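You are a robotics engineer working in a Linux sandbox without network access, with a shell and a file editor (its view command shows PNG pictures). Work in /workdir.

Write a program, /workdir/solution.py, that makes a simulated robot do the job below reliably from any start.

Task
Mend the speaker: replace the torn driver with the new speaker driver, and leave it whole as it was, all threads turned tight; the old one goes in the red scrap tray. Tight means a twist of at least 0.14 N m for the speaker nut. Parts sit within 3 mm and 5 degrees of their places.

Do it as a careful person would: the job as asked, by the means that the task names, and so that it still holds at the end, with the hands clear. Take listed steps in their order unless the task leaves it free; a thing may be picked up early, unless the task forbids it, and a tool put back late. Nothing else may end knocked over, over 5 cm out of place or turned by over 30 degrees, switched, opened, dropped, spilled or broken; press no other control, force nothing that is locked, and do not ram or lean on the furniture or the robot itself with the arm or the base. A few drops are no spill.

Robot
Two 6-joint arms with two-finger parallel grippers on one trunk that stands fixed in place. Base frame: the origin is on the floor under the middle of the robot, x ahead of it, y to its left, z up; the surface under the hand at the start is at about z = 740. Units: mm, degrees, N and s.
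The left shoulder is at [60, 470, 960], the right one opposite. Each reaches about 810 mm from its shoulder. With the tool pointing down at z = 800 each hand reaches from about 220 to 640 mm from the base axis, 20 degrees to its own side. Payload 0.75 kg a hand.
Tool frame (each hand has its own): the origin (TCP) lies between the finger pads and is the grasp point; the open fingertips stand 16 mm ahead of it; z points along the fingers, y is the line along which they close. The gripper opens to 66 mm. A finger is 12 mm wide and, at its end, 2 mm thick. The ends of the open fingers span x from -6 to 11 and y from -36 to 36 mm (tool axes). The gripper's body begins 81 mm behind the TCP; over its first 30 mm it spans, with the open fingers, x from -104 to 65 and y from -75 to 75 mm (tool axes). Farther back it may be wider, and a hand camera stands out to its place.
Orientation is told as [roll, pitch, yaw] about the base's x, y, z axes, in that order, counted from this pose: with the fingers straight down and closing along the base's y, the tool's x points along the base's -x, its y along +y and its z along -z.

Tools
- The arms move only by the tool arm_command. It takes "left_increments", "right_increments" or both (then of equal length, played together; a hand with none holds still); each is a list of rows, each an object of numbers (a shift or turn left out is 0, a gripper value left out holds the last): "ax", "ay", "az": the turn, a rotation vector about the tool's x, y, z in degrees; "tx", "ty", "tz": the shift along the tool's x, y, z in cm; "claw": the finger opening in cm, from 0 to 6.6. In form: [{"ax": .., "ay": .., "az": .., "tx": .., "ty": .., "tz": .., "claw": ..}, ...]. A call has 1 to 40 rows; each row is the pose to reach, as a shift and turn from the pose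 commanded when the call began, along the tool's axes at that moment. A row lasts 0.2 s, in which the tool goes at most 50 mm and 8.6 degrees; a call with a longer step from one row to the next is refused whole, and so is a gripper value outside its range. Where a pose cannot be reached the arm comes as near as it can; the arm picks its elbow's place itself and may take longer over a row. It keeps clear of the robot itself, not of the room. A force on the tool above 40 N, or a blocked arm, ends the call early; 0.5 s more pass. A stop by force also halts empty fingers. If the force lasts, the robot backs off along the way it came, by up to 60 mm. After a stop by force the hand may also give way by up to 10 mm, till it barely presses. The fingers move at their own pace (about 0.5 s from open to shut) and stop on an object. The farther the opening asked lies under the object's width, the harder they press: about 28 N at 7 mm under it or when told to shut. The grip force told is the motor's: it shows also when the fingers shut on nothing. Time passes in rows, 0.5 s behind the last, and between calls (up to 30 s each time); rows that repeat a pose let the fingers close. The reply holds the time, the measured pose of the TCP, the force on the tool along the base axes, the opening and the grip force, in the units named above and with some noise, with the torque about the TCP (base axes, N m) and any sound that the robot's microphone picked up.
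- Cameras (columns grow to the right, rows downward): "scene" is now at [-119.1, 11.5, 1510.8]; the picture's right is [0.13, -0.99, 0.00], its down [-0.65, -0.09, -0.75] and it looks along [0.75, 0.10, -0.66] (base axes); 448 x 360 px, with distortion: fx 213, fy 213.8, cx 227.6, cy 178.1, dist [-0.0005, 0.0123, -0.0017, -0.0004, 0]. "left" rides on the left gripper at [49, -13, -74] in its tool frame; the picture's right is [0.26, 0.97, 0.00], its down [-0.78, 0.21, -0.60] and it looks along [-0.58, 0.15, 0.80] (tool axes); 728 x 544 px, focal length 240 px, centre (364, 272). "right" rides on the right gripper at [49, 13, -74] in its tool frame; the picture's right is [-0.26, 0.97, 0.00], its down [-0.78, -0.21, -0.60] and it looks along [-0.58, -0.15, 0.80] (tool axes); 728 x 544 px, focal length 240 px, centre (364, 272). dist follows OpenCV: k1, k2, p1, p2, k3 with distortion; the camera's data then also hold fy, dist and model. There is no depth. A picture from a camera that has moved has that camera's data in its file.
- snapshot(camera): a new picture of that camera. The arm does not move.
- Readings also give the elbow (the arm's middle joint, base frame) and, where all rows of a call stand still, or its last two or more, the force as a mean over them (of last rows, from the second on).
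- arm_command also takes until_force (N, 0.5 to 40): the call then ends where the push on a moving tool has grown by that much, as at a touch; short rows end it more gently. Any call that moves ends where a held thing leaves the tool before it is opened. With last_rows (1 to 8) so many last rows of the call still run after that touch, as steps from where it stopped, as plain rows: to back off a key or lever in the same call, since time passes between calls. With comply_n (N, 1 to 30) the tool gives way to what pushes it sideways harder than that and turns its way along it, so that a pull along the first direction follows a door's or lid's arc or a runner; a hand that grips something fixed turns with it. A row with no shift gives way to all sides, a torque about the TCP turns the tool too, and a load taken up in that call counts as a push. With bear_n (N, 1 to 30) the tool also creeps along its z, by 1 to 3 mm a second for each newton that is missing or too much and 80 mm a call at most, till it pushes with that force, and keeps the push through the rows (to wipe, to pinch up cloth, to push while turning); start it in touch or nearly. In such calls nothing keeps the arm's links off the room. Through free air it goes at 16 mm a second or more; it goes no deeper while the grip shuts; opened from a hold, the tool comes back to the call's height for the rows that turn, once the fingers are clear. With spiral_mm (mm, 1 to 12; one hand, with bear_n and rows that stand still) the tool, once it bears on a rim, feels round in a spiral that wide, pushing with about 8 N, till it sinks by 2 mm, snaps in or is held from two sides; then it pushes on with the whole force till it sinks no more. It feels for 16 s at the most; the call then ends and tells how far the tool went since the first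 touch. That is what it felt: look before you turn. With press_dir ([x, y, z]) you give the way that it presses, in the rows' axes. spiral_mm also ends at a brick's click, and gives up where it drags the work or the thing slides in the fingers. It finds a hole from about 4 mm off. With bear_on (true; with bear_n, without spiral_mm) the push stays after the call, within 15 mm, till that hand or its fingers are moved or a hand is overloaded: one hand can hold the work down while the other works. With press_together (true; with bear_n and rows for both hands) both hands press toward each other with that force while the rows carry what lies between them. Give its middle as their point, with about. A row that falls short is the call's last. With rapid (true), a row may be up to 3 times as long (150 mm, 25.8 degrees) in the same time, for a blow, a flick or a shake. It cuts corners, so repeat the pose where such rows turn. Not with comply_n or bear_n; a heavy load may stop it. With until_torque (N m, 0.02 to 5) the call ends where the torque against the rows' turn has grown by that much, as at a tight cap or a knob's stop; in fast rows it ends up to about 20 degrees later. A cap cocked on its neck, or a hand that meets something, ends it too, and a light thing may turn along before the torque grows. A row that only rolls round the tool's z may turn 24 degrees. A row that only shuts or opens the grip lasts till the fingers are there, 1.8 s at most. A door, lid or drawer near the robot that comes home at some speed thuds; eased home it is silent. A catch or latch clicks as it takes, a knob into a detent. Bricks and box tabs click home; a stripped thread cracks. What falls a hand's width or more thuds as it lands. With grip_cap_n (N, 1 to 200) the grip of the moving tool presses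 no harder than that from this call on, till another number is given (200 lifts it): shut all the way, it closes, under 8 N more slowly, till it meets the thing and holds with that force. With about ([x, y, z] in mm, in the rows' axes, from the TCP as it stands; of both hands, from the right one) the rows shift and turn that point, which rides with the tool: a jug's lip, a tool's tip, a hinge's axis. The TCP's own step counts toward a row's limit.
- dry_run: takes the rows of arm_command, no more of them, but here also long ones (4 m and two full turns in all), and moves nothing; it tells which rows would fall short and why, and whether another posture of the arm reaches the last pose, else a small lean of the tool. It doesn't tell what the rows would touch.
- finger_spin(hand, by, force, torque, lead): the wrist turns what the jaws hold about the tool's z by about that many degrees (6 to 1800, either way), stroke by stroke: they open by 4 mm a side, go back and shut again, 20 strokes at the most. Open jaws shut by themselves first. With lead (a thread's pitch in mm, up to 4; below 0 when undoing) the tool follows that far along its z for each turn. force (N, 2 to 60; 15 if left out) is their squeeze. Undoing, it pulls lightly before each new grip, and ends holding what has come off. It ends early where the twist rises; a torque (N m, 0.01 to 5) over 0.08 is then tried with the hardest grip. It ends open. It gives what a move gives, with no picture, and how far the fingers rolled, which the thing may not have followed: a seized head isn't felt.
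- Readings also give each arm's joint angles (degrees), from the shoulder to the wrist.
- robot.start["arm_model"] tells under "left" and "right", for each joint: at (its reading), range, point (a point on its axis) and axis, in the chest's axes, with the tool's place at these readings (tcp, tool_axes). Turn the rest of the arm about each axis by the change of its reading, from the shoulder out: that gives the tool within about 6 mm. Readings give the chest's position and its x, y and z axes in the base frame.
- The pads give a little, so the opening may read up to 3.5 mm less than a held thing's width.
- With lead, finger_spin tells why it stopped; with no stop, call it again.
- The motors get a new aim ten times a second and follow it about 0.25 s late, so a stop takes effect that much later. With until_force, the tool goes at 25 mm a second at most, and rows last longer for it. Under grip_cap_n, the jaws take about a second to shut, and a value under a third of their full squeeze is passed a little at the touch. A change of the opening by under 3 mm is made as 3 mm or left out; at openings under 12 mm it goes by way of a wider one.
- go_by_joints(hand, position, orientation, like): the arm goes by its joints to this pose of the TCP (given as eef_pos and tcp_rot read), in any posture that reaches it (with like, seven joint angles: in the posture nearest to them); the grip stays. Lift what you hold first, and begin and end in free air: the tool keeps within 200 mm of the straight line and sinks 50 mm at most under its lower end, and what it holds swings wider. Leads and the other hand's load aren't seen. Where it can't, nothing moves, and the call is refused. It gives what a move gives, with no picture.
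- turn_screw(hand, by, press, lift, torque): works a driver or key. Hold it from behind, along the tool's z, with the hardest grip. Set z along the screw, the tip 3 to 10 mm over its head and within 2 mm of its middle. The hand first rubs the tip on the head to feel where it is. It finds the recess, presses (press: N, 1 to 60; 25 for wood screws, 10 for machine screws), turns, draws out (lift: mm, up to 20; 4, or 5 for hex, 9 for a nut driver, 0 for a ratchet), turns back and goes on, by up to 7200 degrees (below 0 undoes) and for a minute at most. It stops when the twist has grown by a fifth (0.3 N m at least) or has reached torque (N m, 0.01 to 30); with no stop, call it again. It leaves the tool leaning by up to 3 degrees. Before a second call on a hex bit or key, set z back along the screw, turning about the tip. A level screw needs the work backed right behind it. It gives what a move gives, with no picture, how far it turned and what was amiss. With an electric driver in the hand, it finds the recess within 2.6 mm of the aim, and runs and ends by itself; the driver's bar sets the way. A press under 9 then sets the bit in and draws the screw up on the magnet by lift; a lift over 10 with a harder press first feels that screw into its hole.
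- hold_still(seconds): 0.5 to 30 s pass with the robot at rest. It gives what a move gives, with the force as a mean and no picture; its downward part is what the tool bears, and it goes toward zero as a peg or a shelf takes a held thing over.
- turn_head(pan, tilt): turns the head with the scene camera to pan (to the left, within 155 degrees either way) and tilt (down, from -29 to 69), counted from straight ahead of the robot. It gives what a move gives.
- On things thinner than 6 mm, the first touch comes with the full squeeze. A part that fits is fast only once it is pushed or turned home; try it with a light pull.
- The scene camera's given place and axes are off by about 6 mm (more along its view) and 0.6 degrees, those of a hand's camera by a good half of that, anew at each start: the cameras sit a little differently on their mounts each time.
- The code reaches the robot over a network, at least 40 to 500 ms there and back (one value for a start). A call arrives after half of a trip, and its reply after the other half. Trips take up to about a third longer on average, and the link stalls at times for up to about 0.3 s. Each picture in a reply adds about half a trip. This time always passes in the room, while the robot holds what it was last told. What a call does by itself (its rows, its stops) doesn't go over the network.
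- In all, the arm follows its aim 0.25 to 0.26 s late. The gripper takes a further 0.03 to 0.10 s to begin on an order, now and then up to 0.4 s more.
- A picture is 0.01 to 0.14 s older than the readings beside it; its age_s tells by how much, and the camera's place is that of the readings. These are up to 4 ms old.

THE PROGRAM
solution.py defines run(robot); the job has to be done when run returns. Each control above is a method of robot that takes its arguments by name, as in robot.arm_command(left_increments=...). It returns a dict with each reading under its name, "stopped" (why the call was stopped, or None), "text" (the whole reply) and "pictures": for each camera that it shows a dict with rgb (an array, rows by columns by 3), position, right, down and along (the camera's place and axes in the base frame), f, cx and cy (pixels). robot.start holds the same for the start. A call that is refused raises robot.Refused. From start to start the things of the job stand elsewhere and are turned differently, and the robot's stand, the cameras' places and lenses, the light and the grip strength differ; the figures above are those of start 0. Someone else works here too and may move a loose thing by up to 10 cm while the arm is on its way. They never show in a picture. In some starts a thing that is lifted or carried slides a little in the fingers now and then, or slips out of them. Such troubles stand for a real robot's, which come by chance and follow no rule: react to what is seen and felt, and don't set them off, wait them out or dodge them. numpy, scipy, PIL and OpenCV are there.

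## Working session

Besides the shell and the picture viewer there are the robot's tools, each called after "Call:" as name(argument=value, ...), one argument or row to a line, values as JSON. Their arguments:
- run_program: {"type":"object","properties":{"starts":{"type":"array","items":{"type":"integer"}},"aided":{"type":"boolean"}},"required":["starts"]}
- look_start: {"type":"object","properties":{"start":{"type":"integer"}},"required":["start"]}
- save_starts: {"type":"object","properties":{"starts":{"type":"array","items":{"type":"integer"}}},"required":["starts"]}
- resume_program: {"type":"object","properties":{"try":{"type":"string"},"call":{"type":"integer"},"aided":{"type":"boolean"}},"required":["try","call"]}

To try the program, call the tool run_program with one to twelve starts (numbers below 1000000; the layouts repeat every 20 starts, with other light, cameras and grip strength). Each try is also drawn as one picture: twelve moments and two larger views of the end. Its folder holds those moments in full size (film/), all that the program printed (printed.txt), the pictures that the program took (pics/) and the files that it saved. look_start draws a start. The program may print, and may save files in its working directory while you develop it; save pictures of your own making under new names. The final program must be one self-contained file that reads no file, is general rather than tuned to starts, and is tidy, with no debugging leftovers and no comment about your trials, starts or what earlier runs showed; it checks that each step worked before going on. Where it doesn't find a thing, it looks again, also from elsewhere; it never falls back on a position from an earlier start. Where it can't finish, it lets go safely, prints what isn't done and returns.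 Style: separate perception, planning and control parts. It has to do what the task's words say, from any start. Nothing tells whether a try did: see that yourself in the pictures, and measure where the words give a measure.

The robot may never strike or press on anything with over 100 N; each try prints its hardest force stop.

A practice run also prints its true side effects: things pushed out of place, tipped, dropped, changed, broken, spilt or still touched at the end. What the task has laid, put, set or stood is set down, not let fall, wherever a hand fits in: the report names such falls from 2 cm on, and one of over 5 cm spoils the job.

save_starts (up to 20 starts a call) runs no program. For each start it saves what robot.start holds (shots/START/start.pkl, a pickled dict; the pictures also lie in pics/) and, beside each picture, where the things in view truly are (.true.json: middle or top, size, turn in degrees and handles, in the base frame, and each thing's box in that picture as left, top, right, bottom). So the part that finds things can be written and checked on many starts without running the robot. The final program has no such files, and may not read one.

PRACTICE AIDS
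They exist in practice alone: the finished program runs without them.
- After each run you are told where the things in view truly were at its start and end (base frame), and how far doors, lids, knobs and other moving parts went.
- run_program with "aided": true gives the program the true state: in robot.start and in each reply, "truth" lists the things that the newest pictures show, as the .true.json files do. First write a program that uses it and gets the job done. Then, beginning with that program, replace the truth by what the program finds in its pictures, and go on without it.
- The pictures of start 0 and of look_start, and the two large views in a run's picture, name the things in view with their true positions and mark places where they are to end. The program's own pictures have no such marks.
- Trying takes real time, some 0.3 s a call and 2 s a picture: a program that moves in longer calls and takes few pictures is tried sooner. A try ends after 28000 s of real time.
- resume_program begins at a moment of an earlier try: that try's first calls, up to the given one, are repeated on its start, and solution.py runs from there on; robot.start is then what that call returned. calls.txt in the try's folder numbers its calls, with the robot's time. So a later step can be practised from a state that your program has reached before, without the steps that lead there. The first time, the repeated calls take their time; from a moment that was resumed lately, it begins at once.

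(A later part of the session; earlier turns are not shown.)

View /workdir/dev/m241.png

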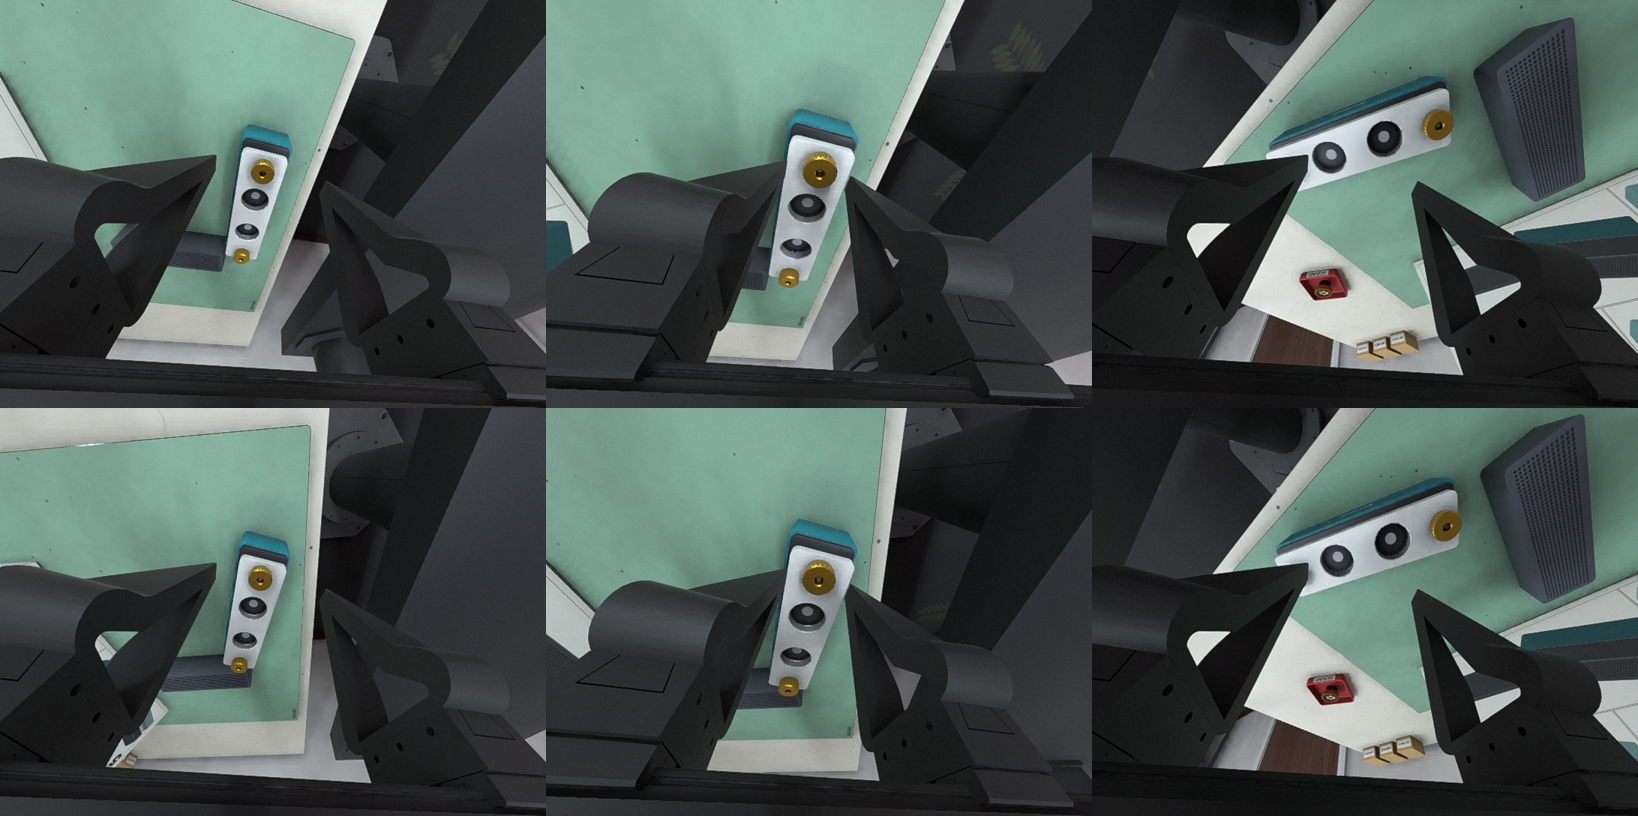

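```bash
cd /workdir && sed -n 172,232p src/48_repair.py; sed -n 205,222p src/44_mechanic.py; grep "passed its limit\|blocked" runs/04[0-9]*/log.txt runs/05*/log.txt runs/03[5-9]*/log.txt | sed 's/<body.*//; s/(the readings.*//; s/lag=\[[^]]*\]//; s/T=\[[^]]*\]//; s/  */ /g' | cut -c1-260
```

```text
        """How far the pads stand above their place on the nut."""
        return self.left.pads[2] - self.nut_centre(nut)[2]

    def check_pinch(self, nut, highest=5.0):
        if not (-3 < self.left.opening - nut.width < 3 and -5 < self.overshoot(nut) < highest):
            self.leave_nut(nut)
            self.confirm(nut)
            raise Trouble("the fingers did not hold the nut")

    def whirl(self, kind, centre, angle, **options):
        """Spins the tool round a point, aiming off by what spins of this kind have missed it by."""
        hand, lead = self.left, self.leads.get(kind, np.zeros(3))
        free = hand.spin(centre + lead, angle, **options)
        if free:
            self.leads[kind] = np.clip(lead + 0.6 * (centre - hand.pads) * [1, 1, hand.opening > 30], -7, 7)
        return free

    def regrip(self, nut, angle):
        """Takes a new grip on a nut, with the last joint at this angle.

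        A grip across the last one brings the nut to the middle of the pads.
        """
        hand, centre = self.left, self.nut_centre(nut)
        hand.lift = 0.0
        rising = hand.led([hand.over(centre + UP * HOP * share, hand.q[5]) for share in (0.5, 1.0)])
        hand.send([hand.over(centre, hand.q[5])] * 2 + rising, nut.width + 22)
        for hop in (HOP, 0.0, 0.0):
            self.whirl((nut, "open", round((angle - hand.q[5]) / 200)), centre, angle, hop=hop)
            note("   XERR", (hand.pose.local(centre) - [PAD, 0, 0]).round(1))  # DBG
            if (np.abs(hand.pose.local(centre) - [PAD, 0, 0]) < [1.8, 4.0, 2.5]).all():
                break
        hand.grip(0)
        self.check_pinch(nut)

    def turn_nut(self, nut, by, pace=None, rest=0, **options):
        """Turns the gripped nut out (or in) by this many degrees, briskly or at a pace; False if it grew stiff."""
        hand, start, centre = self.left, self.left.q[5], self.nut_centre(nut)
        hand.lift = -3.0 if pace else -2.0 * (by < 0)
        free = (hand.roll(centre, start + by, pace, rest, **options) if pace else
                self.whirl((nut, "shut", round(by / 200)), centre, start + by, **options))
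        nut.proud = float(np.clip(nut.proud + PITCH * (hand.q[5] - start) / 360, 0.0, THREAD))
        note("   proud", round(nut.proud, 2), "twist", round(hand.twist, 2))  # DBG
        return free

    def screw(self, nut, by, pace=None, **options):
        """The same, making sure that the fingers still hold the nut."""
        free = self.turn_nut(nut, by, pace, **options)
        self.check_pinch(nut, 20.0 if by > 0 else 5.0)      # a nut that comes free rises with the hand
        return free

    def pinch_nut(self, nut):
        """Lowers the fingers round a nut on its stud and grips it twice, crosswise."""
        hand = self.left
        self.hover(hand, nut, grip_pose(nut))
        hand.glide(self.nut_grip(nut), 4.0, 8)
        hand.grip(0)
        self.check_pinch(nut)
        self.regrip(nut, hand.q[5] - np.copysign(90, hand.q[5]))

    def follow_nut(self, nut):
        """The speaker has gone along with the gripped nut, and may have turned round it."""
        if not -5 < hand.opening - thing.width < 3:
            self.let_go(hand, thing)
            raise Slipped(thing, place) if thing.perch else Trouble(f"the fingers did not get the {thing.name}")
        hand.held, hand.hold = thing, gripped_pose(thing, hand.pose.inverse() @ place)

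    def let_go(self, hand, thing):
        """Opens the fingers and draws them clear of a thing."""
        hand.held, hand.lift = None, 0.0
        hand.send([hand.q] * 2, opening_for(thing))
        clear = hand.pose @ Pose((0, 0, -45)) if thing.fallen else hand.pose.raised(thing.height - thing.tip_z + 14)
        hand.reach(clear, pace=10.0)

    def take_up(self, hand, rise):
        """Looks how the gripped thing lies in the fingers, and lifts it off its place."""
        thing, start = hand.held, hand.pose
        self.sight.inspect(hand, self.sight.view(hand), standing=True)
        if thing.pose is None:
            self.survey.loosen(self.kit.anchor(thing), 1.5)
runs/042_start143/log.txt: l #317 t=864.1 n=2 p=[395.7 352. 770. ] q6=-98 F=[ 1.9 -0.5 -0.9] w=53.6 g=0.1 stopped in row 2 (left hand): the force on the tool passed its limit at 53 N 
runs/050_start214/log.txt: plan = plan_handing(self.bench, self.hands, spare, self.left, (spare.pose or self.work).p[:2], blocked)
runs/050_start214/log.txt: plan = plan_handing(self.bench, self.hands, spare, self.left, (spare.pose or self.work).p[:2], blocked)
runs/050_start214/log.txt: plan = plan_handing(self.bench, self.hands, spare, self.left, (spare.pose or self.work).p[:2], blocked)
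runs/050_start214/log.txt: plan = plan_handing(self.bench, self.hands, spare, self.left, (spare.pose or self.work).p[:2], blocked)
runs/050_start214/log.txt: plan = plan_handing(self.bench, self.hands, spare, self.left, (spare.pose or self.work).p[:2], blocked)
runs/050_start214/log.txt: plan = plan_handing(self.bench, self.hands, spare, self.left, (spare.pose or self.work).p[:2], blocked)
runs/050_start214/log.txt: plan = plan_handing(self.bench, self.hands, spare, self.left, (spare.pose or self.work).p[:2], blocked)
runs/050_start214/log.txt: plan = plan_handing(self.bench, self.hands, spare, self.left, (spare.pose or self.work).p[:2], blocked)
runs/050_start214/log.txt: plan = plan_handing(self.bench, self.hands, spare, self.left, (spare.pose or self.work).p[:2], blocked)
runs/050_start214/log.txt: plan = plan_handing(self.bench, self.hands, spare, self.left, (spare.pose or self.work).p[:2], blocked)
runs/050_start214/log.txt: plan = plan_handing(self.bench, self.hands, spare, self.left, (spare.pose or self.work).p[:2], blocked)
runs/050_start214/log.txt: plan = plan_handing(self.bench, self.hands, spare, self.left, (spare.pose or self.work).p[:2], blocked)
runs/050_start216/log.txt: plan = plan_handing(self.bench, self.hands, spare, self.left, (spare.pose or self.work).p[:2], blocked)
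runs/050_start216/log.txt: plan = plan_handing(self.bench, self.hands, spare, self.left, (spare.pose or self.work).p[:2], blocked)
runs/050_start216/log.txt: plan = plan_handing(self.bench, self.hands, spare, self.left, (spare.pose or self.work).p[:2], blocked)
runs/050_start216/log.txt: plan = plan_handing(self.bench, self.hands, spare, self.left, (spare.pose or self.work).p[:2], blocked)
runs/050_start216/log.txt: plan = plan_handing(self.bench, self.hands, spare, self.left, (spare.pose or self.work).p[:2], blocked)
runs/050_start216/log.txt: plan = plan_handing(self.bench, self.hands, spare, self.left, (spare.pose or self.work).p[:2], blocked)
runs/050_start216/log.txt: plan = plan_handing(self.bench, self.hands, spare, self.left, (spare.pose or self.work).p[:2], blocked)
runs/050_start216/log.txt: plan = plan_handing(self.bench, self.hands, spare, self.left, (spare.pose or self.work).p[:2], blocked)
runs/050_start216/log.txt: plan = plan_handing(self.bench, self.hands, spare, self.left, (spare.pose or self.work).p[:2], blocked)
runs/050_start216/log.txt: plan = plan_handing(self.bench, self.hands, spare, self.left, (spare.pose or self.work).p[:2], blocked)
runs/050_start216/log.txt: plan = plan_handing(self.bench, self.hands, spare, self.left, (spare.pose or self.work).p[:2], blocked)
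runs/050_start216/log.txt: plan = plan_handing(self.bench, self.hands, spare, self.left, (spare.pose or self.work).p[:2], blocked)
runs/051_start217/log.txt: l #261 t=633.7 n=4 p=[331. 9.7 842.5] q6=-130 F=[ 0.5 -0.3 0.7] w=43.7 g=0.1 stopped in row 4 (left hand): the force on the tool passed its limit at 40 N 
runs/052_start224/log.txt: l #233 t=633.5 n=2 p=[348.1 290.2 767.8] q6=119 F=[-2.8 0.9 0.8] w=60.3 g=0.0 stopped in row 1 (left hand): the force on the tool passed its limit at 42 N 
runs/036_start107/log.txt: r #23 t=79.6 n=17 p=[454.2 -74.4 800.8] q6=-61 F=[-2.6 2. -1.8] w=55.8 g=33.5 stopped in row 6 (right hand): the arm was blocked 
runs/036_start113/log.txt: l #361 t=1029.1 n=21 p=[274.8 123.8 801.3] q6=83 F=[-2.6 2.2 6.7] w=38.3 g=1.2 stopped in row 8 (left hand): the force on the tool passed its limit at 43 N 
runs/036_start113/log.txt: l #368 t=1036.9 n=21 p=[274.8 124.5 800.9] q6=82 F=[-1.5 2.1 6.4] w=38.2 g=1.4 stopped in row 3 (left hand): the force on the tool passed its limit at 47 N 
runs/036_start116/log.txt: l #202 t=563.6 n=10 p=[287.2 223.2 769.5] q6=-64 F=[-0.5 1.1 0.3] w=20.4 g=30.5 stopped in row 10 (left hand): the force on the tool passed its limit at 48 N 
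runs/038_start122/log.txt: l #80 t=202.1 n=11 p=[473.9 212.8 816. ] q6=115 F=[-1.8 0.6 4.4] w=61.2 g=32.7 stopped in row 11 (left hand): the force on the tool passed its limit at 40 N 
runs/038_start122/log.txt: l #85 t=210.5 n=11 p=[468.3 219.5 819.6] q6=142 F=[-0.1 -0.4 3.3] w=58.6 g=32.9 stopped in row 11 (left hand): the force on the tool passed its limit at 45 N 
runs/038_start122/log.txt: l #90 t=219.4 n=11 p=[467.1 210.8 823. ] q6=155 F=[-0.7 -1.2 5.9] w=58.6 g=33.1 stopped in row 11 (left hand): the force on the tool passed its limit at 40 N 
```

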